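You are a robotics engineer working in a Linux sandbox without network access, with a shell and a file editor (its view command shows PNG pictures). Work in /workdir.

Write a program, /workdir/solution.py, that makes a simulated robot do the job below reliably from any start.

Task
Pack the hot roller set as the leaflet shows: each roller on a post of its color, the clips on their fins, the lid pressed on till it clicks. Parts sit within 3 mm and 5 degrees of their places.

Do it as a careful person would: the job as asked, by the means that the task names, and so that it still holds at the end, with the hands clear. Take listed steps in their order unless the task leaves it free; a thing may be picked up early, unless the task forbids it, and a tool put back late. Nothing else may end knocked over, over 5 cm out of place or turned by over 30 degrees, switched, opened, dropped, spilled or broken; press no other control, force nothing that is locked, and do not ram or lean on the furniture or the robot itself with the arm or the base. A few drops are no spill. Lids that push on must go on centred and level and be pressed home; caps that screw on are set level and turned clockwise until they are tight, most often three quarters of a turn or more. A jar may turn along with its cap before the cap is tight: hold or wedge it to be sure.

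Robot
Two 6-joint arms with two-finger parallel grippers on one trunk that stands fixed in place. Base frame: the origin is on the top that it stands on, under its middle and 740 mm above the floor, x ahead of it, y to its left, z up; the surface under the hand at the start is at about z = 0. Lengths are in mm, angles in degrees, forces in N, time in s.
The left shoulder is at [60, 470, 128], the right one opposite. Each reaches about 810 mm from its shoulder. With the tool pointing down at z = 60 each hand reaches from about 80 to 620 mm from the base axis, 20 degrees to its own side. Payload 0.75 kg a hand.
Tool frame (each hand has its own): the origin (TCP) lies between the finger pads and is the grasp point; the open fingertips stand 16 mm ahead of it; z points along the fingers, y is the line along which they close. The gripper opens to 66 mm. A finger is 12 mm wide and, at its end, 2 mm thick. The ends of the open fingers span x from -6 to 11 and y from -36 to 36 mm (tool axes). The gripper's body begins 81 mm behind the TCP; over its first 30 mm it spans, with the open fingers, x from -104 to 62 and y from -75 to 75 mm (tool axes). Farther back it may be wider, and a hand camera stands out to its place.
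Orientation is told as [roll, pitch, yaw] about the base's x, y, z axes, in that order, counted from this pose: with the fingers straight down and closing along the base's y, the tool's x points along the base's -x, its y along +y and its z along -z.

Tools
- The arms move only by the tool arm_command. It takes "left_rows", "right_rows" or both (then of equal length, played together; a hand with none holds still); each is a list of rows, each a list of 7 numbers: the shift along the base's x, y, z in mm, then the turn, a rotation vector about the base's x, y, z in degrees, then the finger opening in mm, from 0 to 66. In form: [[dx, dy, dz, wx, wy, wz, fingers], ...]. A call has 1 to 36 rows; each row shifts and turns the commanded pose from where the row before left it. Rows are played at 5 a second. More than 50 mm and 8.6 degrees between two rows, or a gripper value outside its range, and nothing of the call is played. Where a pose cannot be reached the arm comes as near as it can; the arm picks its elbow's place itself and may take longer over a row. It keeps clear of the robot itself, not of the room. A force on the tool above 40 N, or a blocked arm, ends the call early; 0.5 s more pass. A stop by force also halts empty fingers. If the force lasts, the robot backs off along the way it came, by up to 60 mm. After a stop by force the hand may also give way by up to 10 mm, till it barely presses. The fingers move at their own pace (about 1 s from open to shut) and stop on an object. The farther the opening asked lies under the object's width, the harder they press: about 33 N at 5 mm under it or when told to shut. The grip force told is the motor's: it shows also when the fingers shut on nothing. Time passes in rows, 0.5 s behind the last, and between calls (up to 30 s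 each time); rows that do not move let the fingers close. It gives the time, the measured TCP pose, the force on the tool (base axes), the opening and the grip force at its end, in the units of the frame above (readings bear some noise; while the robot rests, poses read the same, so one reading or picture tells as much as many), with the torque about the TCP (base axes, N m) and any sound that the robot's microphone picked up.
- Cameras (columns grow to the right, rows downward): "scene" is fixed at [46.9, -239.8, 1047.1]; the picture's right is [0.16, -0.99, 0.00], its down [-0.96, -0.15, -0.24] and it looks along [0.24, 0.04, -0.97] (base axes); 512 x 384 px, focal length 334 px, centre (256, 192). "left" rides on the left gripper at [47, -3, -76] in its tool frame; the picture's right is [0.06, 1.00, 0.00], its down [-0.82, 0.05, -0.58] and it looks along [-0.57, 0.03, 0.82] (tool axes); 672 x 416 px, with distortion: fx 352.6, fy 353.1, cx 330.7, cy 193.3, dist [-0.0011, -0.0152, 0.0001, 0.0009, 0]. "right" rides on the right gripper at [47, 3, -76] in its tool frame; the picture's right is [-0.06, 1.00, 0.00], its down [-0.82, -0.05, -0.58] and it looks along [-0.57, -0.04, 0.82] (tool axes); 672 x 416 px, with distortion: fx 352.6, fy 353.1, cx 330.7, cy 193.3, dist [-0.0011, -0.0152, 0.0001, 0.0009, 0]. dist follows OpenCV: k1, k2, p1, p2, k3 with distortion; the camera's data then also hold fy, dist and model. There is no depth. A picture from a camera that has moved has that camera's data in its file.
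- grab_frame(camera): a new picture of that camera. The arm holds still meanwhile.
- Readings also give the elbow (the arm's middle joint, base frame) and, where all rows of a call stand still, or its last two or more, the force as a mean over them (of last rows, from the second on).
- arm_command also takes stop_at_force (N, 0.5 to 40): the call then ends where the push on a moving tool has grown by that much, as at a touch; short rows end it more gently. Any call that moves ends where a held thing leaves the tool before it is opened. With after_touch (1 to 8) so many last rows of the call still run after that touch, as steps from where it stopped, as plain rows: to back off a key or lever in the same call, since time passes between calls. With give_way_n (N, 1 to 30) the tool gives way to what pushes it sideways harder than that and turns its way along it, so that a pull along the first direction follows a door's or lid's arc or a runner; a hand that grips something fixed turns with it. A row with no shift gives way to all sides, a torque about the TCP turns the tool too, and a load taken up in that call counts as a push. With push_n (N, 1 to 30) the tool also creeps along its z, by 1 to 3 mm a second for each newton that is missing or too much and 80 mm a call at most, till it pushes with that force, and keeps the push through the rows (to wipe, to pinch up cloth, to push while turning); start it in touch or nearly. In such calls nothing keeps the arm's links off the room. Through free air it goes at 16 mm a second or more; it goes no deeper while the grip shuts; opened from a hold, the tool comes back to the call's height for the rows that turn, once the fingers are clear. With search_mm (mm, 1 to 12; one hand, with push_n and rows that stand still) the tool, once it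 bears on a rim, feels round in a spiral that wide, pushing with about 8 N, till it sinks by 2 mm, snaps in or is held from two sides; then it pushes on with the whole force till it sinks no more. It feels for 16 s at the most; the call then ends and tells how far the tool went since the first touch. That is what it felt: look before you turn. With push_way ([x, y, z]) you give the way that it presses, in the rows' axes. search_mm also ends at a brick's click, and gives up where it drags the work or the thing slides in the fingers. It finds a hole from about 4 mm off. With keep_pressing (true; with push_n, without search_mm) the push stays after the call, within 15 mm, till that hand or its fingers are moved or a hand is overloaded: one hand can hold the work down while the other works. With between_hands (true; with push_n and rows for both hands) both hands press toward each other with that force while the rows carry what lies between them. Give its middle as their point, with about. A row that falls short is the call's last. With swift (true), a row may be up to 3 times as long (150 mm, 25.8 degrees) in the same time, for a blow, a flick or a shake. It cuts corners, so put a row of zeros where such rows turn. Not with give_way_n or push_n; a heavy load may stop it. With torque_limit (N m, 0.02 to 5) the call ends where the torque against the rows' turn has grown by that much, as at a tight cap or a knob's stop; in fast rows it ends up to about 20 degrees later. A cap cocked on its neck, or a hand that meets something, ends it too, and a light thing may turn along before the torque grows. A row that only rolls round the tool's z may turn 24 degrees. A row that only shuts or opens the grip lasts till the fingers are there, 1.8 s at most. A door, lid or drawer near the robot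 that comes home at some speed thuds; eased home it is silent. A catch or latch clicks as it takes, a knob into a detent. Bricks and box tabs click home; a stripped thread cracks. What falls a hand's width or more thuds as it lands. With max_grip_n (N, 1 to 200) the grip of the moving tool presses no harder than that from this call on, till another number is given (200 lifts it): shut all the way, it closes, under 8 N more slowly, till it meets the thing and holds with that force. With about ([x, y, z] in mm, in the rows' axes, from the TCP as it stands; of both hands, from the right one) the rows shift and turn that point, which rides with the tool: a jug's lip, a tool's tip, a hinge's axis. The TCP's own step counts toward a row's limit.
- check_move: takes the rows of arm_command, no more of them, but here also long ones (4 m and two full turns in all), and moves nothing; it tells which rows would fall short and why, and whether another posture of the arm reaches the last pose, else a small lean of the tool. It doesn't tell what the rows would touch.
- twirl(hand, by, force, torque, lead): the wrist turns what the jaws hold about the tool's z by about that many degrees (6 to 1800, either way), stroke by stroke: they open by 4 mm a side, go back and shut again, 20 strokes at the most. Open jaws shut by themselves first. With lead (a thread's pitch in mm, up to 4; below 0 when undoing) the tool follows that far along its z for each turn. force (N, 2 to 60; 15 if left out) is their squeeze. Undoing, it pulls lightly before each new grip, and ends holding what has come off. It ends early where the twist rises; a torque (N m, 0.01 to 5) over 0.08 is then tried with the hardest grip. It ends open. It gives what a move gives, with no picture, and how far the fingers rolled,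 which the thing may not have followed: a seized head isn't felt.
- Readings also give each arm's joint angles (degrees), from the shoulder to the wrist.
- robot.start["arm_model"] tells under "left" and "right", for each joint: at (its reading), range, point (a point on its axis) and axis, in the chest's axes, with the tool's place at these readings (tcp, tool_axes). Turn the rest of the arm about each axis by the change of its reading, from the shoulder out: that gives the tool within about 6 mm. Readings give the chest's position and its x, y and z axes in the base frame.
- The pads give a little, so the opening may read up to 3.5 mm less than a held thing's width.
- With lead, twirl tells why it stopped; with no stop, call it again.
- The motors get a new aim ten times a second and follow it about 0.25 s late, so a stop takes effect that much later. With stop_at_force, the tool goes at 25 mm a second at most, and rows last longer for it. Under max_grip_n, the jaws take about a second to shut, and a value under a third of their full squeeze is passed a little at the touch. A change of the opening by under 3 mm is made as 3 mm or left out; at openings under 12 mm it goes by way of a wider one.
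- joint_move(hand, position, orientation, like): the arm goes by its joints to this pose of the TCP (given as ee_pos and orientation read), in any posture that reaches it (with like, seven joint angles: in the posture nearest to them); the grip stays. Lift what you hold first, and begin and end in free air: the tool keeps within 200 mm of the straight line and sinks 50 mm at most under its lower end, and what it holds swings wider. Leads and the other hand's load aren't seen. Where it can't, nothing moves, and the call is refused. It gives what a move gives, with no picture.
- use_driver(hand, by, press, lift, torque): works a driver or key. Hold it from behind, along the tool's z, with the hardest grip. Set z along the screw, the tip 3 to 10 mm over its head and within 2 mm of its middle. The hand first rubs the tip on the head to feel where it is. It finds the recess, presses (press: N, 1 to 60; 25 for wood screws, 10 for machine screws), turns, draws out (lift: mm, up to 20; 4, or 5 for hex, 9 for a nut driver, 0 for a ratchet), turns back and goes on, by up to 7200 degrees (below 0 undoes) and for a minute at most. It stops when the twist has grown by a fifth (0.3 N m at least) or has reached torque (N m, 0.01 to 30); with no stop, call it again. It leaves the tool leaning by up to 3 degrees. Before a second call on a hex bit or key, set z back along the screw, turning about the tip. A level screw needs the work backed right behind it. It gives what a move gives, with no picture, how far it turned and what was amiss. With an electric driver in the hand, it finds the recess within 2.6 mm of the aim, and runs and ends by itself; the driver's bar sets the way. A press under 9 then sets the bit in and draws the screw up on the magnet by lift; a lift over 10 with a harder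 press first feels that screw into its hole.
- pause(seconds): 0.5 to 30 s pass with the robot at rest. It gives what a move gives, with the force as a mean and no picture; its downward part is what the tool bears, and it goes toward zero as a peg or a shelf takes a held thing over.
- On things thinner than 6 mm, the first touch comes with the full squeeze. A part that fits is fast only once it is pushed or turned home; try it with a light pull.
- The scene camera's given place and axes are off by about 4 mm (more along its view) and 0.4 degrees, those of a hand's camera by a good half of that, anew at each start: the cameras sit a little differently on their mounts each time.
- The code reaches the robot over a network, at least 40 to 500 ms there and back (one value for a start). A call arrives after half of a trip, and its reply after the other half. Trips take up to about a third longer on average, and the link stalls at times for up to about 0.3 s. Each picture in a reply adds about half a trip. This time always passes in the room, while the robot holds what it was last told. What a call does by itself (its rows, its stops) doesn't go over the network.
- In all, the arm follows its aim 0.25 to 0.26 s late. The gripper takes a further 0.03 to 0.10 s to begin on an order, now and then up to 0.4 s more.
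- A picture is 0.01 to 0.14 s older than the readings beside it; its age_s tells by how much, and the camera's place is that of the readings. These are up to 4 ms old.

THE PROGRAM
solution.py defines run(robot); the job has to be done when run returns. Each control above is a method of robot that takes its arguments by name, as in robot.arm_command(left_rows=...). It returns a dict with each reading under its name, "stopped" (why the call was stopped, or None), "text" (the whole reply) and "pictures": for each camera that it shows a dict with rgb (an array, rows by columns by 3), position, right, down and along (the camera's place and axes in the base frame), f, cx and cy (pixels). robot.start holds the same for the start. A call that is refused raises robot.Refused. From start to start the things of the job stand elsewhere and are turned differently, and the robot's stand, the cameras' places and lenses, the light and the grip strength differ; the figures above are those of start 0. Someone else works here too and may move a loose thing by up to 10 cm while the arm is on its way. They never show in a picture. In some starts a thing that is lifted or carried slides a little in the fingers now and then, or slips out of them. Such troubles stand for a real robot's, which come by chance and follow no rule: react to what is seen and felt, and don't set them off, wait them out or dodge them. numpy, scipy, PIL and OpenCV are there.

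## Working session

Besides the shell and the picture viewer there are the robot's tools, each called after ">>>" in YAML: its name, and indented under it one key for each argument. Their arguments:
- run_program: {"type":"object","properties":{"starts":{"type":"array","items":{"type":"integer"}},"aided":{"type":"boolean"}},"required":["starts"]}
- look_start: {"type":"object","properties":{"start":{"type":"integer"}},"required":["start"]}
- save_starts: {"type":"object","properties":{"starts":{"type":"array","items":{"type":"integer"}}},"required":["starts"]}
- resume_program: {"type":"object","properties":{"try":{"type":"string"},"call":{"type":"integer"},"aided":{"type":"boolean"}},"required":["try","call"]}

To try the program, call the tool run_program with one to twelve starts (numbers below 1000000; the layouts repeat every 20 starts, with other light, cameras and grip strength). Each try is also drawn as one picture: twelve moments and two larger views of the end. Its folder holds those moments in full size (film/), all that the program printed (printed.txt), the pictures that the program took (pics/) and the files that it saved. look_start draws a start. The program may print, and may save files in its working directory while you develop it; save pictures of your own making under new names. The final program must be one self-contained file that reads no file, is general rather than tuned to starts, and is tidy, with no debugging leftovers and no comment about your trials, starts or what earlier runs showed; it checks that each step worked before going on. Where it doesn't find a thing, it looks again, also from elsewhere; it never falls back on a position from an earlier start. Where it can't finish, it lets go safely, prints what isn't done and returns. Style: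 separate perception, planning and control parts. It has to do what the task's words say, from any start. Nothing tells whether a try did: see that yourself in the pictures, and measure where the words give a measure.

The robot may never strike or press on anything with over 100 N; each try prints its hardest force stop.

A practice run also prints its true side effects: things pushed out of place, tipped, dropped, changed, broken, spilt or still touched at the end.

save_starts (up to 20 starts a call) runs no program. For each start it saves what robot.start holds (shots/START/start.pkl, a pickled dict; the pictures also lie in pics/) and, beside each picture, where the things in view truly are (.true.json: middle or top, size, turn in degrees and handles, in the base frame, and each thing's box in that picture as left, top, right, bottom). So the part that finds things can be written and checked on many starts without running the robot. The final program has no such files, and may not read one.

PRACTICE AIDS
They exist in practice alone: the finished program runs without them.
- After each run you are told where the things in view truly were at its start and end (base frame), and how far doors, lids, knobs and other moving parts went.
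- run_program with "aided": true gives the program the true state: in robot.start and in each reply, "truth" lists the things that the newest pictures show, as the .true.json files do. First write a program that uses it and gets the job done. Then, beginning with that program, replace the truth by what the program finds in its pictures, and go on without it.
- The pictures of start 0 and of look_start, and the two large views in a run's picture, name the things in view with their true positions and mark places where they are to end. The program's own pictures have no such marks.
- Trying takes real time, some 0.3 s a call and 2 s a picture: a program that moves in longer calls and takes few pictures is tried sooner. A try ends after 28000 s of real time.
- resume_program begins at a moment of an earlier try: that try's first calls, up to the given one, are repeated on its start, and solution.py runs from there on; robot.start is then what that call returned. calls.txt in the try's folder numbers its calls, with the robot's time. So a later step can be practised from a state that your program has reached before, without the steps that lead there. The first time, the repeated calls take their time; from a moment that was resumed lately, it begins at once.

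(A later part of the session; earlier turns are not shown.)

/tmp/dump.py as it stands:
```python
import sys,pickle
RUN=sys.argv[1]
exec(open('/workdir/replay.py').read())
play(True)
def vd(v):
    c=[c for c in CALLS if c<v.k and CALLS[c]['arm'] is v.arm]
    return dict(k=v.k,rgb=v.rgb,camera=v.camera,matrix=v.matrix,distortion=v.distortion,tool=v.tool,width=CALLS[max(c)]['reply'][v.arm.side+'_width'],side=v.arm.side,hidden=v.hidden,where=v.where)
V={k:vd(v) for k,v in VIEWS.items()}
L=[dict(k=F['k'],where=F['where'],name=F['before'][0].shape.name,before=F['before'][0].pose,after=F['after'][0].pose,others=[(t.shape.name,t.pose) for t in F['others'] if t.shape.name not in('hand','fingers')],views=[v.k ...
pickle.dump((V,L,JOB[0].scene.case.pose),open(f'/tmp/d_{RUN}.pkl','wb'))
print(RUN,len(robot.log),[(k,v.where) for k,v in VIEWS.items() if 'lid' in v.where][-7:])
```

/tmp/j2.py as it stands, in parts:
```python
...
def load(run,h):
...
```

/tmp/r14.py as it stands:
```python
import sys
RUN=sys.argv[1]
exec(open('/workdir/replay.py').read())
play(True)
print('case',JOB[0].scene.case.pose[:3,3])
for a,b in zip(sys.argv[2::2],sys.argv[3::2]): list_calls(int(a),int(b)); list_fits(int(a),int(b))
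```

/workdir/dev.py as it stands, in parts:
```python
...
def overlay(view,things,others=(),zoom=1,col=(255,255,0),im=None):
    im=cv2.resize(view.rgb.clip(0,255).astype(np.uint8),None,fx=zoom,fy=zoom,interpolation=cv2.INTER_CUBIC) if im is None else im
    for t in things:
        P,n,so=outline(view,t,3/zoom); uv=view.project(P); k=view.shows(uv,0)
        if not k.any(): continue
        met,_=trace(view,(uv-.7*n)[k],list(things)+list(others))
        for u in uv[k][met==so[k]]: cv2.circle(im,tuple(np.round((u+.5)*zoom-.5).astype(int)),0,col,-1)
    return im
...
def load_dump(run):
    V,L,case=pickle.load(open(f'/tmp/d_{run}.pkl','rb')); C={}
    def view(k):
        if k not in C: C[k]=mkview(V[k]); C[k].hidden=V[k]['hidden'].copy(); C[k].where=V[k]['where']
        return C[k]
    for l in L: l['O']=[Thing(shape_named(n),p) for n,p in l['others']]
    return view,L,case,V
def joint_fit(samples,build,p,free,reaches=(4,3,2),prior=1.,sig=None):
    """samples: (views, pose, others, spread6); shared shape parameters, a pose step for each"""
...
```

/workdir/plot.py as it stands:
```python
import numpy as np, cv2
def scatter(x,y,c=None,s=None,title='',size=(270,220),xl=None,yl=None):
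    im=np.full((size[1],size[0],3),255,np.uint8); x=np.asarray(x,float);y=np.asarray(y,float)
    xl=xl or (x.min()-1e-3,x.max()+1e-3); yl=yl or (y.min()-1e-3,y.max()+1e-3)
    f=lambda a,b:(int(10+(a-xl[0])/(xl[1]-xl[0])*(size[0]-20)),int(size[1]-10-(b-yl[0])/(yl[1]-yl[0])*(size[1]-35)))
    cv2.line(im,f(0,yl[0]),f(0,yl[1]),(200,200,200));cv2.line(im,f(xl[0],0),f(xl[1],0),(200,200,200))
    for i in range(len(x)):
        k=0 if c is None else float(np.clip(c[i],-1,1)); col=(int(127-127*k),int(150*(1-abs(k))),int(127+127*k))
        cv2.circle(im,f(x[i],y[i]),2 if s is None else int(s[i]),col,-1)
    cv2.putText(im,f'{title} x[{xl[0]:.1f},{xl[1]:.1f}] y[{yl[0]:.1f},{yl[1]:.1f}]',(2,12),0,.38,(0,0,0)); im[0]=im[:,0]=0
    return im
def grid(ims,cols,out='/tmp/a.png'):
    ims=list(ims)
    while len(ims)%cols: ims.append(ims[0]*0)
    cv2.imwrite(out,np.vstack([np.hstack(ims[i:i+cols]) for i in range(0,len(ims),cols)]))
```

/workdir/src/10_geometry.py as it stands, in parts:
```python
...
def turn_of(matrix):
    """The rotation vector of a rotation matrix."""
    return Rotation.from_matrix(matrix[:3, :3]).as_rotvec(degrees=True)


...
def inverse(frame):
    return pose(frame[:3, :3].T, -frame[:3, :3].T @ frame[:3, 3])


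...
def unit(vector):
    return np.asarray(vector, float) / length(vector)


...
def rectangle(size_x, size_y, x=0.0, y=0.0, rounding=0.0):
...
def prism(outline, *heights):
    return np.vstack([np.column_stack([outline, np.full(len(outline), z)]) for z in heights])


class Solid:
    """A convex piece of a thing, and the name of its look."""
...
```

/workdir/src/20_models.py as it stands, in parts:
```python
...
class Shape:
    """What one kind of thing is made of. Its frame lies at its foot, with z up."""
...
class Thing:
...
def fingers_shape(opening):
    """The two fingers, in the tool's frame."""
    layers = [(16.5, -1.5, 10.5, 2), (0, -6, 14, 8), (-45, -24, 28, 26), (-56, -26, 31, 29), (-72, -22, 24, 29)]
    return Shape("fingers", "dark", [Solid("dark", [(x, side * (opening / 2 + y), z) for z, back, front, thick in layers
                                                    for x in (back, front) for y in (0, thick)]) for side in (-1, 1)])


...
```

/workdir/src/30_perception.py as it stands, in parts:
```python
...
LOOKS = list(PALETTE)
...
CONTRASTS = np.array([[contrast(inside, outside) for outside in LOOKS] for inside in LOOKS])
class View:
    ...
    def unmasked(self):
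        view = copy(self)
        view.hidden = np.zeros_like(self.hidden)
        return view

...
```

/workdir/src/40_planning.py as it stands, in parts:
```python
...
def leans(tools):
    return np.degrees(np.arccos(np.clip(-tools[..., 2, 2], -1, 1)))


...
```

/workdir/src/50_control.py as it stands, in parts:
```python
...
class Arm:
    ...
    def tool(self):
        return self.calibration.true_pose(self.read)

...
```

```bash
cd /workdir && python3 /tmp/r14.py 011_start106 44 84 > /tmp/o1.txt & cd /workdir; python3 /tmp/r14.py 011_start101 123 149 > /tmp/o2.txt; wait; grep -v measure_load /tmp/o1.txt | cut -c1-200; cut -c1-170 /tmp/o2.txt; python3 - <<'E'
import pickle,collections,re
c=collections.Counter()
for n in(101,104,106,107):
    st,log=pickle.load(open(f'/workdir/runs/011_start{n}/log.pkl','rb'))
    for n,a,r in log:
        if r.get('stopped'): c[re.sub(r'[-\d.]+','#',r['stopped'])]+=1
print(c)
E
```

```text
case [358.53 -31.66  50.96]
45 85 r pick/go 4 tcp [ 349 -175  114] err [ 1. -1. -0.] 0.3 F [0 0 3] w 51.0   
47 86 r pick/go 1 tcp [ 347 -177  107] err [ 0.  -0.1  0.6] 0.2 F [2 0 2] w 51.0   
48 89 r pick/feel 9 tcp [ 345 -176   76] err [-0.9  1.5 -0.2] 0.1 F [0 1 2] w 51.0   
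49 91 r pick/feel 4 tcp [ 346 -177   69] err [-0.5  0.1  0.3] 0.2 F [0 0 2] w 51.0   
50 93 r pick/grip 2 tcp [ 346 -177   66]  F [1 0 2] w 30.9   
51 95 r insert/travel/go 8 tcp [ 291 -148  203] err [-1.5 -0.9 -2. ] 0.8 F [ 1  1 -2] w 30.9 foot [ 291.4 -147.7  145.9]  
53 99 r insert/travel/go 8 tcp [405  39 204] err [ 2. -1.  1.] 0.5 F [-3 -6 -3] w 30.9 foot [405.7  39.3 147. ]  
54 100 r insert/seat/go 2 tcp [402  39 191] err [0.6 1.3 4.3] 0.8 F [5 5 1] w 30.9 foot [402.9  39.9 134.3]  
55 103 r insert/seat/feel 5 tcp [404  39 172] err [ 0.5 -0.3 -5.2] 0.6 F [ 0 -1  1] w 30.9 foot [403.7  37.8 115.1]  
57 106 r insert/seat/feel 3 tcp [403  39 173] err [1.1 0.8 4.9] 0.7 F [4 6 0] w 30.9 foot [404.   39.6 116.2]  
58 108 r insert/seat/feel 5 tcp [401  37 157] err [-1.4  0.9 -3.8] 0.3 F [1 1 0] w 30.9 foot [401.7  37.3 100.5]  
59 110 r insert/seat/feel 2 tcp [403  38 161] err [-0.2 -0.6  2.8] 0.4 F [-3 -6 -1] w 30.9 foot [403.5  37.1 104.1]  
60 113 r insert/seat/feel 20 tcp [403  37 133] err [-0.7 -0.4 43.8] 0.2 F [-1 -2 -3] w 30.9 foot [403.3  37.1  76.1]  stopped in row 11 (right hand): the force on the tool change
61 115 r insert/seat/feel 13 tcp [403  37 132] err [-0.6 -0.2 43. ] 0.3 F [-1 -2 -3] w 30.9 foot [403.3  37.1  75.3]  stopped in row 5 (right hand): the force on the tool changed
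62 116 r insert/seat/go 4 tcp [404  41 183] err [ 3.3  1.1 15.2] 1.3 F [ 0  0 -3] w 30.9 foot [405.   41.4 126.5]  
63 118 r insert/seat/go 3 tcp [401  40 184] err [-0.   3.  -2.7] 0.8 F [3 6 1] w 30.9 foot [400.6  39.7 127.3]  
64 120 r insert/seat/feel 4 tcp [403  38 176] err [ 0.2 -0.3 -1. ] 0.3 F [4 5 2] w 30.9 foot [403.8  37.7 119.4]  
66 122 r insert/seat/feel 4 tcp [403  37 168] err [-0.3 -0.8 -0. ] 0.2 F [4 6 1] w 30.9 foot [404.1  37.3 111.3]  
67 124 r insert/seat/feel 4 tcp [402  38 161] err [-0.2  0.5  0. ] 0.3 F [-2 -2  0] w 30.9 foot [403.1  38.2 104.4]  
68 128 r insert/seat/feel 20 tcp [402  36 115] err [-1.9 -0.3 26.2] 0.6 F [-1 -1 -3] w 30.9 foot [402.4  35.8  58.5]  stopped in row 15 (right hand): the force on the tool change
69 130 r insert/seat/feel 9 tcp [402  37 116] err [-1.5 -0.1 27.4] 0.7 F [-2 -2 -2] w 30.9 foot [402.4  36.1  59.7]  stopped in row 4 (right hand): the force on the tool changed
70 132 r insert/seat/go 4 tcp [402  39 182] err [ 2.4  1.2 14.1] 1.3 F [-1 -2 -3] w 30.9 foot [403.4  39.8 125.4]  
71 133 r insert/seat/go 3 tcp [402  40 188] err [1.3 2.2 1.5] 0.7 F [1 1 2] w 30.9 foot [402.5  40.6 131.5]  
72 135 r insert/seat/feel 5 tcp [405  38 171] err [ 0.2  0.1 -5.5] 0.4 F [1 1 1] w 30.9 foot [405.5  37.9 114.8]  
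74 138 r insert/seat/feel 2 tcp [405  37 168] err [-0.4 -0.6  0.1] 0.4 F [4 5 0] w 30.9 foot [405.6  37.1 111.4]  
75 140 r insert/seat/feel 4 tcp [405  38 162] err [0.8 0.1 1. ] 0.4 F [4 4 1] w 30.9 foot [406.1  39.  105.3]  
76 141 r insert/seat/feel 3 tcp [404  37 159] err [-0.6  0.1  1.4] 0.2 F [-2 -1 -1] w 30.9 foot [405.1  37.5 102.7]  
77 144 r insert/seat/feel 20 tcp [403  38 153] err [-0.9  1.3 63.9] 0.5 F [-3 -4 -2] w 30.9 foot [403.6  37.5  96.2]  stopped in row 5 (right hand): the force on the tool changed
78 145 r insert/seat/go 2 tcp [406  38 180] err [ 1.5 -2.  12.2] 0.7 F [ 0  0 -2] w 30.9 foot [406.5  38.  123.5]  
79 146 r insert/seat/go 3 tcp [403  38 192] err [ 1.  -0.1  5.4] 0.6 F [2 4 1] w 30.9 foot [404.6  39.1 135.4]  
80 148 r insert/seat/feel 5 tcp [401  36 179] err [-1.2 -0.7  2.2] 0.4 F [3 5 0] w 30.9 foot [401.6  36.3 122.5]  
82 151 r insert/seat/feel 5 tcp [402  38 162] err [ 0.3 -0.8 -5. ] 0.2 F [-1 -2 -1] w 30.9 foot [402.1  37.8 106.3]  
83 153 r insert/seat/feel 2 tcp [402  37 160] err [ 0.1 -1.4  0.8] 0.3 F [0 1 0] w 30.9 foot [402.5  37.  105.1]  
84 154 r insert/seat/feel 3 tcp [401  39 158] err [0.8 0.5 1.1] 0.4 F [4 5 1] w 30.9 foot [401.5  39.1 102.4]  
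44 inspect/refine teal roller 292 0.89 rot [ 0.3 -0.1 -0.8] d [ 1.3  1.6 -1.1] at [ 347.5 -175.2   40.5]
46 pick/confirm teal roller 153 0.99 rot [ 0.2 -0.1 -0.3] d [-0.9 -1.3  0.6] at [ 346.6 -176.5   41.2]
52 insert/locate_case/fit_case case 274 0.87 rot [ 0.   0.1 -0.2] d [ 0.4 -0.1 -0.1] at [358.  -32.1  52.8]
56 insert/seat/confirm_case/fit_case case 0 0.0 rot [0. 0. 0.] d [0. 0. 0.] at [358.  -32.1  52.8]
65 insert/seat/confirm_case/fit_case case 0 0.0 rot [0. 0. 0.] d [0. 0. 0.] at [358.  -32.1  52.8]
73 insert/seat/confirm_case/fit_case case 0 0.0 rot [0. 0. 0.] d [0. 0. 0.] at [358.  -32.1  52.8]
81 insert/seat/confirm_case/fit_case case 0 0.0 rot [0. 0. 0.] d [0. 0. 0.] at [358.  -32.1  52.8]
case [364.49 -23.14  50.63]
123 179 l pick/feel 6 tcp [378 236 120] err [-0.5 -0.5 -1.6] 0.4 F [0 0 2] w 35.1   
124 180 l pick/feel 3 tcp [380 235 114] err [0.9 0.5 0.9] 0.3 F [0 0 2] w 35.1   
125 182 l pick/grip 2 tcp [380 235 114]  F [-1  2  6] w 15.6   
126 186 l insert/travel/go 21 tcp [365 173 250] err [ 1.4  2.5 -3.4] 0.7 F [ 1  0 -2] w 15.6 foot [364.1 174.9 145.2]  
128 189 l insert/travel/go 7 tcp [367 -28 243] err [ 1.6  3.  -7.4] 0.8 F [-3  5 -5] w 15.6 foot [366.4 -21.7 138.8]  
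129 190 l insert/seat/go 2 tcp [363 -28 234] err [0.3 0.3 0.3] 0.2 F [ 5 -5 -1] w 15.6 foot [363.4 -23.4 130.3]  
130 193 l insert/seat/feel 13 tcp [361 -28 175] err [-1.4 -1.7 -3.8] 0.5 F [ 3 -5 -2] w 15.6 foot [361.6 -23.8  71. ]  
132 195 l insert/seat/feel 4 tcp [366 -23 172] err [-1.4  2.3  1.6] 0.2 F [-1  2 -4] w 15.6 foot [366.1 -18.2  68.2]  
133 196 l insert/seat/feel 4 tcp [365 -26 166] err [0.3 0.1 3.2] 0.2 F [ 1 -1 -2] w 15.6 foot [365.2 -20.7  62.8]  
134 200 l insert/seat/feel 16 tcp [365 -30 150] err [ 3.3 -2.8 38.7] 4.1 F [ 0  3 -1] w 16.0 foot [367.8 -31.8  46.7]  stopped in row 15 (left hand): the force on the too
135 203 l insert/seat/feel 12 tcp [366 -30 150] err [ 3.6 -1.9 38.3] 3.9 F [-1  5 18] w 16.0 foot [368.5 -31.1  46.3]  
136 204 l insert/seat/go 3 tcp [365 -25 155] err [ -4.7   2.5 -15.7] 2.2 F [-2  0 -5] w 15.6 foot [367.3 -21.9  50.9]  
137 206 l insert/seat/go 6 tcp [365 -27 215] err [  0.3  -0.5 -19.2] 2.2 F [ 5 -5 -1] w 15.6 foot [362.1 -18.3 111.8]  
138 209 l insert/seat/feel 10 tcp [362 -25 174] err [-2.7 -1.5 -4.9] 0.9 F [ 4 -5 -3] w 15.6 foot [361.4 -18.1  70.8]  
140 211 l insert/seat/feel 3 tcp [363 -26 170] err [-1.4 -1.2 -0.1] 0.5 F [ 0  1 -2] w 15.6 foot [363.8 -20.7  66.3]  
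141 212 l insert/seat/feel 4 tcp [367 -26 164] err [0.3 2.2 0.5] 0.5 F [ 0  0 -2] w 15.6 foot [367.8 -19.5  59.9]  
142 214 l insert/seat/feel 3 tcp [365 -27 161] err [-0.1 -0.5  0.5] 0.3 F [ 0 -1 -1] w 15.6 foot [364.5 -21.2  57. ]  
143 217 l insert/seat/feel 15 tcp [366 -25 146] err [-0.8  1.5 34.7] 1.8 F [-1  3 -4] w 15.6 foot [366.9 -22.4  42.5] snap stopped in row 12 (left hand): the force on the
144 218 l insert/release/grip 2 tcp [366 -26 147]  F [1 0 0] w 35.9   
145 219 l insert/release/go 3 tcp [368 -27 185] err [ 2.2  0.6 12.1] 1.7 F [ 0  0 -1] w 35.9   
146 221 l ck/look_at/travel/go 8 tcp [300  80 309] err [-1.8 -2.5  1. ] 0.4 F [ 1  0 -1] w 65.5   
148 224 l inish/park/travel/go 12 tcp [304 467 259] err [ 4.1 -3.1 -0.7] 0.5 F [2 0 2] w 65.5   
149 225 r inish/park/travel/go 1 tcp [ 297 -472  260] err [-2.9 -1.9  0. ] 0.3 F [0 0 0] w 65.5   
127 insert/measure_load lid 90 0.83 rot [-0.1 -0.  -0.2] d [0.1 3.5 1.5] at [363.9 176.8 198.6]
127 insert/measure_load lid 67 0.71 rot [ 1.5 -0.2 -0.4] d [0.3 7.2 4.7] at [363.9 188.6 193.9]
127 insert/locate_case/fit_case case 303 0.88 rot [ 0.  -0.1  0. ] d [-0.  -0.6 -0.6] at [363.4 -23.5  52.3]
131 insert/seat/measure_load lid 103 0.97 rot [-0.1 -0.1 -0.1] d [0.1 0.6 0.1] at [360.2 -23.9 123.2]
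131 insert/seat/measure_load lid 44 0.42 rot [2.2 0.2 0.4] d [-0.1  5.1  3.4] at [360.  -15.6 123. ]
131 insert/seat/confirm_case/fit_case case 197 0.94 rot [-0. -0.  0.] d [1.7 2.9 0.8] at [365.1 -20.7  53.1]
139 insert/seat/measure_load lid 83 0.77 rot [ 0.1 -0.   0. ] d [ 0.   0.9 -0.1] at [360.7 -18.8 122.5]
139 insert/seat/measure_load lid 74 0.78 rot [ 1.4 -0.  -0.6] d [-0.3  6.7  4.4] at [360.4  -9.9 119.7]
139 insert/seat/confirm_case/fit_case case 184 0.86 rot [ 0.  0. -0.] d [ 0.3 -0.2 -0.2] at [365.4 -20.8  52.9]
147 insert/check/locate_case/fit_case case 587 0.7 rot [0.1 0.  0. ] d [-0.9 -2.3 -0.8] at [364.5 -23.1  52.1]
147 insert/check/sits_right lid 171 0.73 rot [ 0.3 -0.4  0.7] d [ 1.6 -0.1 -1.4] at [366.1 -23.3  92.7]
147 insert/check/sits_right lid 189 0.81 rot [ 0.7 -0.9  0.3] d [ 1.5  0.4 -3.8] at [366.  -22.8  94.3]
147 insert/check/sits_right lid 190 0.82 rot [ 0.7 -1.   0.3] d [ 1.3  0.6 -8.2] at [365.8 -22.6  94.9]
Counter({"stopped in row # (right hand): the force on the tool changed by as much as was asked; the commanded pose now lies on the row's line, as far along as the tool got": 26, "stopped in row # (left hand): the force on the tool changed by as much as was asked; the commanded pose now lies on the row's line, as far along as the tool got": 7})
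```

```bash
cd /workdir && sed -i "s/^print(RUN,len(robot.log).*/print(RUN,len(robot.log))/" /tmp/dump.py && (python3 /tmp/dump.py 011_start101; python3 /tmp/dump.py 011_start104) > /tmp/o1.txt & cd /workdir; sleep 1; (python3 /tmp/dump.py 011_start106; python3 /tmp/dump.py 011_start107) > /tmp/o2.txt; wait
cat > /tmp/l2.py <<'E'
exec(open('/workdir/dev.py').read())
LOOKS.append('clear'); C=np.zeros((len(LOOKS),len(LOOKS),3)); C[:-1,:-1]=CONTRASTS; C[-1,:]=unit([0.25,0.75,-0.8]); CONTRASTS=C
def build(p):
    handle=Solid("dark",prism(rectangle(p['hw'],p['hl'],rounding=2),p['h0'],p['h1']-2),prism(rectangle(p['hw']-3,p['hl']-3,rounding=2),p['h1']))
    return Shape('lid','lilac',[handle,Solid('clear',prism(rectangle(p['mx'],p['my'],rounding=p['mr']),0,.2))])
P0=dict(hw=15.2,hl=68,h0=83,h1=102,mx=157.5,my=207,mr=9)
S=[]
for run in ['009_start101','009_start102','009_start105','009_start108','010_start101','010_start102','010_start103','010_start104','011_start101','011_start104','011_start106','011_start107']:
    view,L,case,V=load_dump(run)
    LL=[l for l in L if l['name']=='lid' and ('measure_load' in l['where'] or (run[:3]=='009' and l['where']=='close_lid'))]
    kk=lambda l:l['views'][-1]
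    load=inverse(view(kk(LL[0])).tool)@LL[0]['before']
    for k in sorted({kk(l) for l in LL})[:2]:
        v=view(k).unmasked(); F=Thing(fingers_shape(round(v.width)),v.tool); v.run=run; v.load=load
        S.append(([v],v.tool@load,[F],(3,1,1,3,3,3)))
if __name__=='__main__':
    q,T,Y=joint_fit(S,build,P0,['mx','my','hl','hw','h0'],reaches=(8,6,4,3,2),prior=2)
    for s,t,y in zip(S,T,Y): v=s[0][0]; d=inverse(s[1])@t.pose; print(v.run[:3],v.run[-3:],v.k,'lean',round(float(leans(v.tool))),turn_of(d).round(1),d[:3,3].round(1))
    grid([np.ascontiguousarray(overlay(S[i][0][0],[T[i]],S[i][2])[::-1,::-1,::-1][150:]) for i in(16,17,18,19,20,21)],2)
E
python3 /tmp/l2.py
```

```text
{'hw': 15.61, 'hl': 67.45, 'h0': 85.15, 'h1': 102, 'mx': 160.62, 'my': 210.46, 'mr': 9} sd [0.42 0.94 1.04 0.15 0.51] med 0.25 24
009 101 340 lean 24 [-0.4  0.4  0.4] [-1.4 -1.7  0.7]
009 101 344 lean 24 [-0.4  0.  -0.2] [-0.2  1.   0. ]
009 102 144 lean 23 [0.5 0.  0.1] [-1.9 -1.2 -3.4]
009 102 148 lean 23 [-0.5 -0.1  0.8] [-2.1 -3.3 -0.6]
009 105 125 lean 25 [ 0.3  0.4 -0.1] [-1.2  0.5  1.2]
009 105 129 lean 25 [-0.5 -0.6  0. ] [-1.9 -1.5  2.8]
009 108 169 lean 25 [ 0.8 -0.8  0.5] [ 1.   1.3 -0.6]
009 108 173 lean 25 [-0.6 -0.  -0. ] [-3.  -0.2  0.2]
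010 101 199 lean 31 [ 0.4 -0.1 -0.3] [ 0.2 -0.7  1.3]
010 101 202 lean 31 [ 0.4 -0.  -0.4] [ 0.2 -0.7  1.3]
010 102 144 lean 9 [ 0.8 -0.1 -0. ] [0.7 1.1 2.6]
010 102 147 lean 10 [ 0.7 -0.1  0. ] [0.7 1.  2.4]
010 103 156 lean 30 [-0.9  0.1  0.1] [ 0.8 -2.3 -3.6]
010 103 159 lean 30 [-0.9  0.   0.1] [ 0.8 -2.6 -3.7]
010 104 202 lean 10 [ 0.6 -0.   0.3] [1.2 0.2 2. ]
010 104 205 lean 10 [ 0.7 -0.   0.2] [1.2 0.4 2.1]
011 101 127 lean 31 [-0.2 -0.1 -0.1] [0.3 0.1 0.3]
011 101 131 lean 31 [-0.2 -0.1 -0.2] [0.3 0.  0.2]
011 104 145 lean 10 [0.4 0.1 0.3] [0.8 0.7 1.6]
011 104 149 lean 10 [0.4 0.2 0.2] [0.8 0.8 1.7]
011 106 167 lean 31 [-0.5  0.2  0. ] [-0.7 -0.6  0.7]
011 106 171 lean 31 [-0.4  0.2  0. ] [-0.7 -0.8  0.5]
011 107 147 lean 30 [ 0.2 -0.1 -0.2] [-0.2  0.3  1.3]
011 107 151 lean 30 [ 0.1 -0.  -0.1] [-0.2  0.4  1.2]
```

View /tmp/a.png

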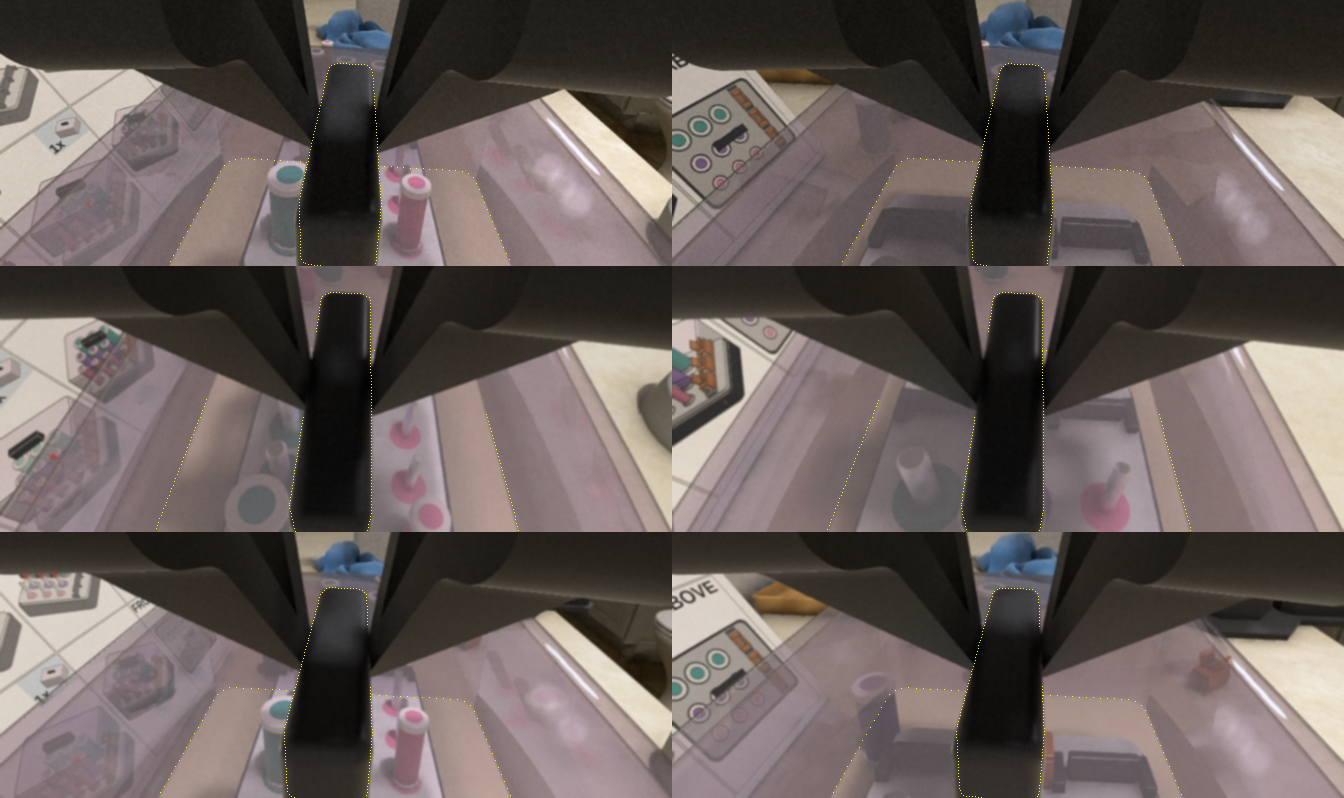

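```bash
cd /workdir && cat build.sh && wc -l src/*.py && cat src/10_geometry.py src/20_models.py
```

```text
#!/bin/sh
# build.sh [extra files]: development build;  build.sh final: the final program
cd /workdir
if [ "$1" = final ]; then cat src/[1-6]*.py > solution.py; else cat src/[1-6]*.py hook.py "$@" > solution.py; fi
python3 -c "import solution" && wc -l solution.py
  170 src/10_geometry.py
  228 src/20_models.py
  480 src/30_perception.py
  122 src/35_scene.py
  247 src/40_planning.py
  130 src/50_control.py
  332 src/60_job.py
 1709 total
"""Pack the hot roller set: rollers on their posts, clips on their fins, lid on top.

The file has five parts: geometry, models, perception, planning and control; the job at its end
puts them together. Lengths are in mm and angles in degrees; a pose is a 4 x 4 matrix.
"""
from copy import copy
from dataclasses import dataclass
from functools import lru_cache, partial
from itertools import chain, product

import cv2
import numpy as np
from scipy.optimize import least_squares
from scipy.spatial import ConvexHull
from scipy.spatial.transform import Rotation

# ==================================================================================================
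# Geometry
# ==================================================================================================

UP = np.array([0.0, 0.0, 1.0])
POINTING_DOWN = np.diag([-1.0, 1.0, -1.0])


def turn(vector):
    """The rotation matrix of a rotation vector."""
    return cv2.Rodrigues(np.radians(np.asarray(vector, float)))[0]


def turn_of(matrix):
    """The rotation vector of a rotation matrix."""
    return Rotation.from_matrix(matrix[:3, :3]).as_rotvec(degrees=True)


def about_x(angle):
    return turn([angle, 0, 0])


def about_y(angle):
    return turn([0, angle, 0])


def about_z(angle):
    return turn([0, 0, angle])


def pose(rotation=np.eye(3), place=(0, 0, 0)):
    matrix = np.eye(4)
    matrix[:3, :3], matrix[:3, 3] = rotation, place
    return matrix


def inverse(frame):
    return pose(frame[:3, :3].T, -frame[:3, :3].T @ frame[:3, 3])


def apply(frame, points):
    return np.asarray(points, float) @ frame[:3, :3].T + frame[:3, 3]


def shifted(frame, shift):
    return pose(frame[:3, :3], frame[:3, 3] + shift)


def raised(frame, height):
    return shifted(frame, height * UP)


def nudged(frame, step, pivot):
    """The frame turned about the pivot by step[:3] and shifted by step[3:]."""
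    rotation = turn(step[:3])
    return pose(rotation, pivot + step[3:] - rotation @ pivot) @ frame


def levelled(frame, height):
    """The frame set upright at this height."""
    return pose(about_z(heading(frame[:3, 0])), [*frame[:2, 3], height])


def between(first, last, share):
    """The pose that lies this share of the straight way from the first to the last."""
    rotation = turn(share * turn_of(last[:3, :3] @ first[:3, :3].T)) @ first[:3, :3]
    return pose(rotation, first[:3, 3] + share * (last[:3, 3] - first[:3, 3]))


def length(vector):
    return float(np.linalg.norm(vector))


def unit(vector):
    return np.asarray(vector, float) / length(vector)


def wrap(angle):
    return (angle + 180) % 360 - 180


def heading(vector):
    return float(np.degrees(np.arctan2(vector[1], vector[0])))


def angle_between(first, second):
    return float(np.degrees(np.arccos(np.clip(unit(first) @ unit(second), -1, 1))))


def turn_onto(first, second):
    """The shortest rotation that takes the first direction to the second."""
    axis = np.cross(first, second)
    return turn(unit(axis) * angle_between(first, second)) if length(axis) > 1e-9 else np.eye(3)


def tool_axes(bearing, lean):
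    """A hand that points down, leaning by so much toward the bearing, its camera behind it."""
    return about_z(bearing) @ about_y(-lean) @ POINTING_DOWN


def circle(radius, x=0.0, y=0.0, corners=32):
    angles = np.linspace(0, 2 * np.pi, corners, endpoint=False)
    return np.column_stack([x + radius * np.cos(angles), y + radius * np.sin(angles)])


def rectangle(size_x, size_y, x=0.0, y=0.0, rounding=0.0):
    signs = np.array([[1, 1], [-1, 1], [-1, -1], [1, -1]])
    middles = [x, y] + signs * [size_x / 2 - rounding, size_y / 2 - rounding]
    if not rounding:
        return middles
    ring = circle(rounding, corners=16)
    return np.vstack([middle + ring[np.arange(4 * k, 4 * k + 5) % 16] for k, middle in enumerate(middles)])


def prism(outline, *heights):
    return np.vstack([np.column_stack([outline, np.full(len(outline), z)]) for z in heights])


class Solid:
    """A convex piece of a thing, and the name of its look."""

    def __init__(self, look, *points):
        self.look, self.points = look, np.vstack(points).astype(float)
        hull = ConvexHull(self.points)
        self.planes, self.triangles = np.unique(hull.equations.round(5), axis=0), self.points[hull.simplices]
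        self.middle = (self.points.min(0) + self.points.max(0)) / 2
        self.radius = np.linalg.norm(self.points - self.middle, axis=1).max()

    def depths(self, origin, rays):
        """How far each ray runs before it enters the solid."""
        depth = np.full(len(rays), np.inf)
        offset = self.middle - origin
        near = np.flatnonzero(offset @ offset - (rays @ offset) ** 2 < self.radius ** 2)
        if len(near):
            slope = rays[near] @ self.planes[:, :3].T + 1e-12
            crossing = -(self.planes[:, :3] @ origin + self.planes[:, 3]) / slope
            enter = np.where(slope < 0, crossing, -np.inf).max(1)
            leave = np.where(slope > 0, crossing, np.inf).min(1)
            depth[near] = np.where((0 < enter) & (enter < leave), enter, np.inf)
        return depth

    def skin(self, spacing):
        """Points all over its surface."""
        points = [self.points]
        for triangle in self.triangles:
            count = int(np.linalg.norm(triangle - np.roll(triangle, 1, 0), axis=1).max() / spacing) + 1
            first, second = np.triu_indices(count + 1)
            points.append(np.column_stack([first, second - first, count - second]) / count @ triangle)
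        points = np.vstack(points)
        return points[np.unique((points / spacing).round(), axis=0, return_index=True)[1]]

    def distances(self, points):
        """A lower bound on each point's distance from the solid; negative inside it."""
        return (points @ self.planes[:, :3].T + self.planes[:, 3]).max(1)


# ==================================================================================================
# Models: the parts of the set, and the robot
# ==================================================================================================

BOARD_TOP = 9.4
BOARD_SIZE = (320.0, 780.0)
DECK_HEIGHT = 42.0                    # above the case's foot; the case's frame lies on the deck
LEDGE_DEPTH = 7.5                     # the lid's rim rests so far under the deck
POST_HEIGHT = 45.0
FIN_HEIGHT = 17.0
BLOCK_HEIGHT = 7.3                    # of the blocks at the ends of the fins
ROLLER_HEIGHT = 64.5
LID_HEIGHT = 102.0
ROLLER_RADIUS = {"teal": 17.3, "purple": 14.3, "pink": 11.3}
POST_RADIUS = {"teal": 7.1, "purple": 5.5, "pink": 3.9}
POST_ROWS = {"teal": 45.0, "purple": -5.7, "pink": -50.2}
POST_COLUMNS = (70.3, 27.8, -14.7)
FIN_LINE = -70.2
FIN_PITCH = 48.5


@dataclass
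class Hold:
    """Where the pads go on a shape, the line along which they close, and how much it is disliked."""
    point: tuple
    across: np.ndarray
    width: float
    cost: float = 0.0


@dataclass(eq=False)
class Shape:
    """What one kind of thing is made of. Its frame lies at its foot, with z up."""
    name: str
    colour: str
    solids: list
    holds: list = ()                  # the ways to take it
    rests: list = ()                  # the ways it can lie, upright first, each with the turn that repeats it

    def __post_init__(self):
        points = np.vstack([solid.points for solid in self.solids])
        self.points = points[ConvexHull(points).vertices]
        self.middle = (points.min(0) + points.max(0)) / 2
        self.radius = np.linalg.norm(self.points - self.middle, axis=1).max()
        self.skin = np.vstack([solid.skin(max(4.0, solid.radius / 15)) for solid in self.solids])


@dataclass(eq=False)
class Thing:
    shape: Shape
    pose: np.ndarray

    @property
    def middle(self):
        return apply(self.pose, self.shape.middle)

    @property
    def tilt(self):
        return angle_between(self.pose[:3, 2], UP)

    @property
    def corners(self):
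        return apply(self.pose, self.shape.points)

    @property
    def lowest(self):
        return self.corners[:, 2].min()

    @property
    def highest(self):
        return self.corners[:, 2].max()


def resting(shape, rotation, place):
    """The shape turned so, its middle above the place and its lowest point level with it."""
    thing = Thing(shape, pose(rotation))
    return Thing(shape, pose(rotation, place - np.r_[thing.middle[:2], thing.lowest]))


def case_shape():
    solids = [Solid("dark", prism(rectangle(165, 215, rounding=12.7), -DECK_HEIGHT, -LEDGE_DEPTH)),
              Solid("white", prism(rectangle(155, 205, rounding=11.3), -LEDGE_DEPTH, 0))]
    for colour, x in POST_ROWS.items():
        for y in POST_COLUMNS:
            solids.append(Solid(colour, prism(circle(ROLLER_RADIUS[colour] + 1.6, x, y), 0, 0.2)))
            solids.append(Solid("steel", prism(circle(POST_RADIUS[colour], x, y, 16), 0, POST_HEIGHT - 4),
                                prism(circle(POST_RADIUS[colour] - 1.5, x, y, 16), POST_HEIGHT)))
    for k in (-1, 0, 1):
        solids.append(Solid("dark", prism(rectangle(37.3, 5.1, k * FIN_PITCH, FIN_LINE), 0, FIN_HEIGHT)))
    for k in (-1.5, -0.5, 0.5, 1.5):
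        solids.append(Solid("dark", prism(rectangle(6.5, 21.5, k * FIN_PITCH, FIN_LINE), 0, BLOCK_HEIGHT)))
    return Shape("case", "white", solids)


def roller_shape(colour):
    radius, top = ROLLER_RADIUS[colour], ROLLER_HEIGHT

    def disc(size, *heights):
        return prism(circle(size, corners=24), *heights)

    solids = [Solid("white", disc(radius, 0, 3.5)), Solid(colour, disc(radius - 1.4, 3.5, top - 6.6)),
              Solid("white", disc(radius, top - 6.6, top - 1.6), disc(radius - 2, top - 0.3)),
              Solid(colour, disc(0.584 * radius, top - 0.3, top))]
    holds = [Hold((0, 0, ROLLER_HEIGHT - 11), about_z(yaw)[:, 1], 2 * radius) for yaw in range(0, 360, 15)]
    holds += [Hold((0, 0, z), np.array([0, side, 0]), 2 * radius, 6) for z in (32, 12) for side in (-1, 1)]
    return Shape(f"{colour} roller", colour, solids, holds, [(np.eye(3), 1), (about_y(90), 360), (about_x(180), 1)])


def clip_shape():
    """Its slot runs along x."""
    leg = [(4.2, 0), (9.1, 0), (11.2, 10.2), (9, 20), (4.2, 20)]
    wing = [(2.2, 23), (5.5, 23), (10.8, 37.2), (8.1, 37.7)]
    solids = [Solid("orange", prism(rectangle(38, 18), 20, 23))]
    for section, half in ((leg, 19), (wing, 10.8)):
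        solids += [Solid("orange", [(x, side * y, z) for y, z in section for x in (-half, half)]) for side in (-1, 1)]
    holds = []
    for side in (-1, 1):
        holds += [Hold((0, 0, z), np.array([0, side, 0]), 22, cost) for z, cost in ((31, 0), (15, 0.5))]
        holds += [Hold((0, 0, z), np.array([side, 0, 0]), 38, cost) for z, cost in ((25, 0), (15, 0.5))]
    return Shape("clip", "orange", solids, holds,
                 [(np.eye(3), 180), (about_x(90), 360), (about_y(90), 360), (about_x(180), 180)])


def lid_shape():
    """Its long sides run along y, as the case's do."""
    shell = Solid("lilac", prism(rectangle(163.5, 212.5, rounding=11.5), 0),
                  prism(rectangle(161.5, 210.5, rounding=11.5), 80.7), prism(rectangle(157.5, 206.5, rounding=9.5), 83))
    handle = Solid("dark", prism(rectangle(15.2, 68, rounding=2), 83, LID_HEIGHT - 2),
                   prism(rectangle(12.2, 65, rounding=2), LID_HEIGHT))
    return Shape("lid", "lilac", [shell, handle],
                 [Hold((0, 0, LID_HEIGHT - 3), np.array([side, 0, 0]), 15) for side in (-1, 1)], [(np.eye(3), 180)])


@lru_cache(maxsize=None)
def fingers_shape(opening):
    """The two fingers, in the tool's frame."""
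    layers = [(16.5, -1.5, 10.5, 2), (0, -6, 14, 8), (-45, -24, 28, 26), (-56, -26, 31, 29), (-72, -22, 24, 29)]
    return Shape("fingers", "dark", [Solid("dark", [(x, side * (opening / 2 + y), z) for z, back, front, thick in layers
                                                    for x in (back, front) for y in (0, thick)]) for side in (-1, 1)])


@lru_cache(maxsize=None)
def hand_shape(opening):
    """The fingers, the rail, the housings and the camera, in the tool's frame."""
    body = [Solid("dark", prism(rectangle(size_x, size_y, x), near, far)) for size_x, size_y, x, near, far in
            ((52, 154, 0, -70, -100), (66, 64, 0, -100, -200), (76, 60, -67, -81, -135), (34, 44, 52, -70, -92))]
    return Shape("hand", "dark", fingers_shape(opening).solids + body)


def bench_shape():
    """The board, and the room behind it that the leaflet may take up. Its frame lies under the case."""
    leaflet = Solid("ground", prism(rectangle(200, 580, 279), 0), prism(rectangle(105, 580, 326), 270))
    return Shape("bench", "ground", [Solid("ground", prism(rectangle(*BOARD_SIZE), 0, BOARD_TOP)), leaflet])


CASE, CLIP, LID, BENCH = case_shape(), clip_shape(), lid_shape(), bench_shape()
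ROLLERS = {colour: roller_shape(colour) for colour in ROLLER_RADIUS}
PARTS = [*ROLLERS.values(), CLIP]
ARM_BASE = Shape("base", "dark", [Solid("dark", prism(circle(radius, corners=16), 0, top))
                                  for radius, top in ((106, 12), (72, 84), (56, 170))])


@dataclass(eq=False)
class Slot:
    """A place in the case, and what goes there."""
    name: str
    shape: Shape
    place: tuple
    entry: float                      # how far above its place that thing meets its post, fin or edge
    force: float                      # the push that seats it


SLOTS = [Slot(f"{colour} roller {k + 1}", ROLLERS[colour], (x, y, 0), POST_HEIGHT, 7)
         for colour, x in POST_ROWS.items() for k, y in enumerate(POST_COLUMNS)]
SLOTS += [Slot(f"clip {k + 1}", CLIP, (x * FIN_PITCH, FIN_LINE, 0), FIN_HEIGHT, 14) for k, x in enumerate((0, 1, -1))]
LID_SLOT = Slot("lid", LID, (0, 0, -LEDGE_DEPTH), LEDGE_DEPTH, 24)

FULL_OPENING = 66.0
PAD = np.array([3.0, 0.0, 5.0])       # the middle of the finger pads, in the tool's frame
CAMERA = np.array([47.0, 0.0, -76.0])
SIGHT = unit([-0.38, 0.0, 0.92])      # the camera's line of sight just clear of the fingertips
CLOSE_SIGHT = unit([-0.3, 0.0, 0.95])  # and the one nearest to the tool's axis that is still well in the picture


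class Kinematics:
    """One arm's chain. The joints are waist, shoulder, elbow, forearm roll, wrist pitch and roll."""

    LOW = np.array([-170, -85, 22, -150, 10, -165])
    HIGH = np.array([170, 78, 156, 150, 120, 165])

    def __init__(self, model, chest):
        shoulder, elbow, wrist = (np.array(model["point"][k]) for k in (1, 3, 5))
        self.shoulder = shoulder + chest
        self.upper_arm, self.forearm = length(elbow - shoulder), length(wrist - elbow)
        self.hand = length(model["tcp"] - wrist)

    def forward(self, joints):
        axes = about_z(joints[0]) @ about_y(joints[1])
        place = self.shoulder + self.upper_arm * axes[:, 2]
        axes = axes @ about_y(joints[2])
        place = place + self.forearm * axes[:, 2]
        axes = axes @ about_z(joints[3]) @ about_y(joints[4]) @ about_z(joints[5])
        return pose(axes, place + self.hand * axes[:, 2])

    def joints(self, tools):
        """The joints, elbow up, for one pose of the tool or many; out of reach, the arm is stretched."""
        x, y, z, place = np.moveaxis(tools[..., :3, :], -1, 0)
        way, first, second = place - self.hand * z - self.shoulder, self.upper_arm, self.forearm
        elbow = np.arccos(np.clip(((way ** 2).sum(-1) - first ** 2 - second ** 2) / (2 * first * second), -1, 1))
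        shoulder = (np.arctan2(np.hypot(way[..., 0], way[..., 1]), way[..., 2])
                    - np.arctan2(second * np.sin(elbow), first + second * np.cos(elbow)))
        waist, pitch = np.arctan2(way[..., 1], way[..., 0]), shoulder + elbow
        side = np.stack([-np.sin(waist), np.cos(waist), np.zeros_like(waist)], -1)
        fore = np.stack([np.sin(pitch) * np.cos(waist), np.sin(pitch) * np.sin(waist), np.cos(pitch)], -1)
        roll = np.arctan2((z * side).sum(-1), (z * np.cross(side, fore)).sum(-1))
        bend = np.arccos(np.clip((z * fore).sum(-1), -1, 1))
        twist = np.arctan2((y * fore).sum(-1), -(x * fore).sum(-1))
        return np.degrees(np.stack([waist, shoulder, elbow, roll, bend, twist], -1))

    def strain(self, tools):
        """How awkward each pose is for the arm; infinite where it is out of reach."""
        joints = self.joints(tools)
        _, _, elbow, roll, bend, twist = np.moveaxis(joints, -1, 0)
        cost = ((np.maximum(45 - elbow, 0) / 14) ** 2 + (np.maximum(elbow - 135, 0) / 20) ** 2 + (roll / 35) ** 2
                + (np.maximum(30 - bend, 0) / 15) ** 2 + (twist / 80) ** 2)
        return np.where(((self.LOW < joints) & (joints < self.HIGH)).all(-1), cost, np.inf)
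```

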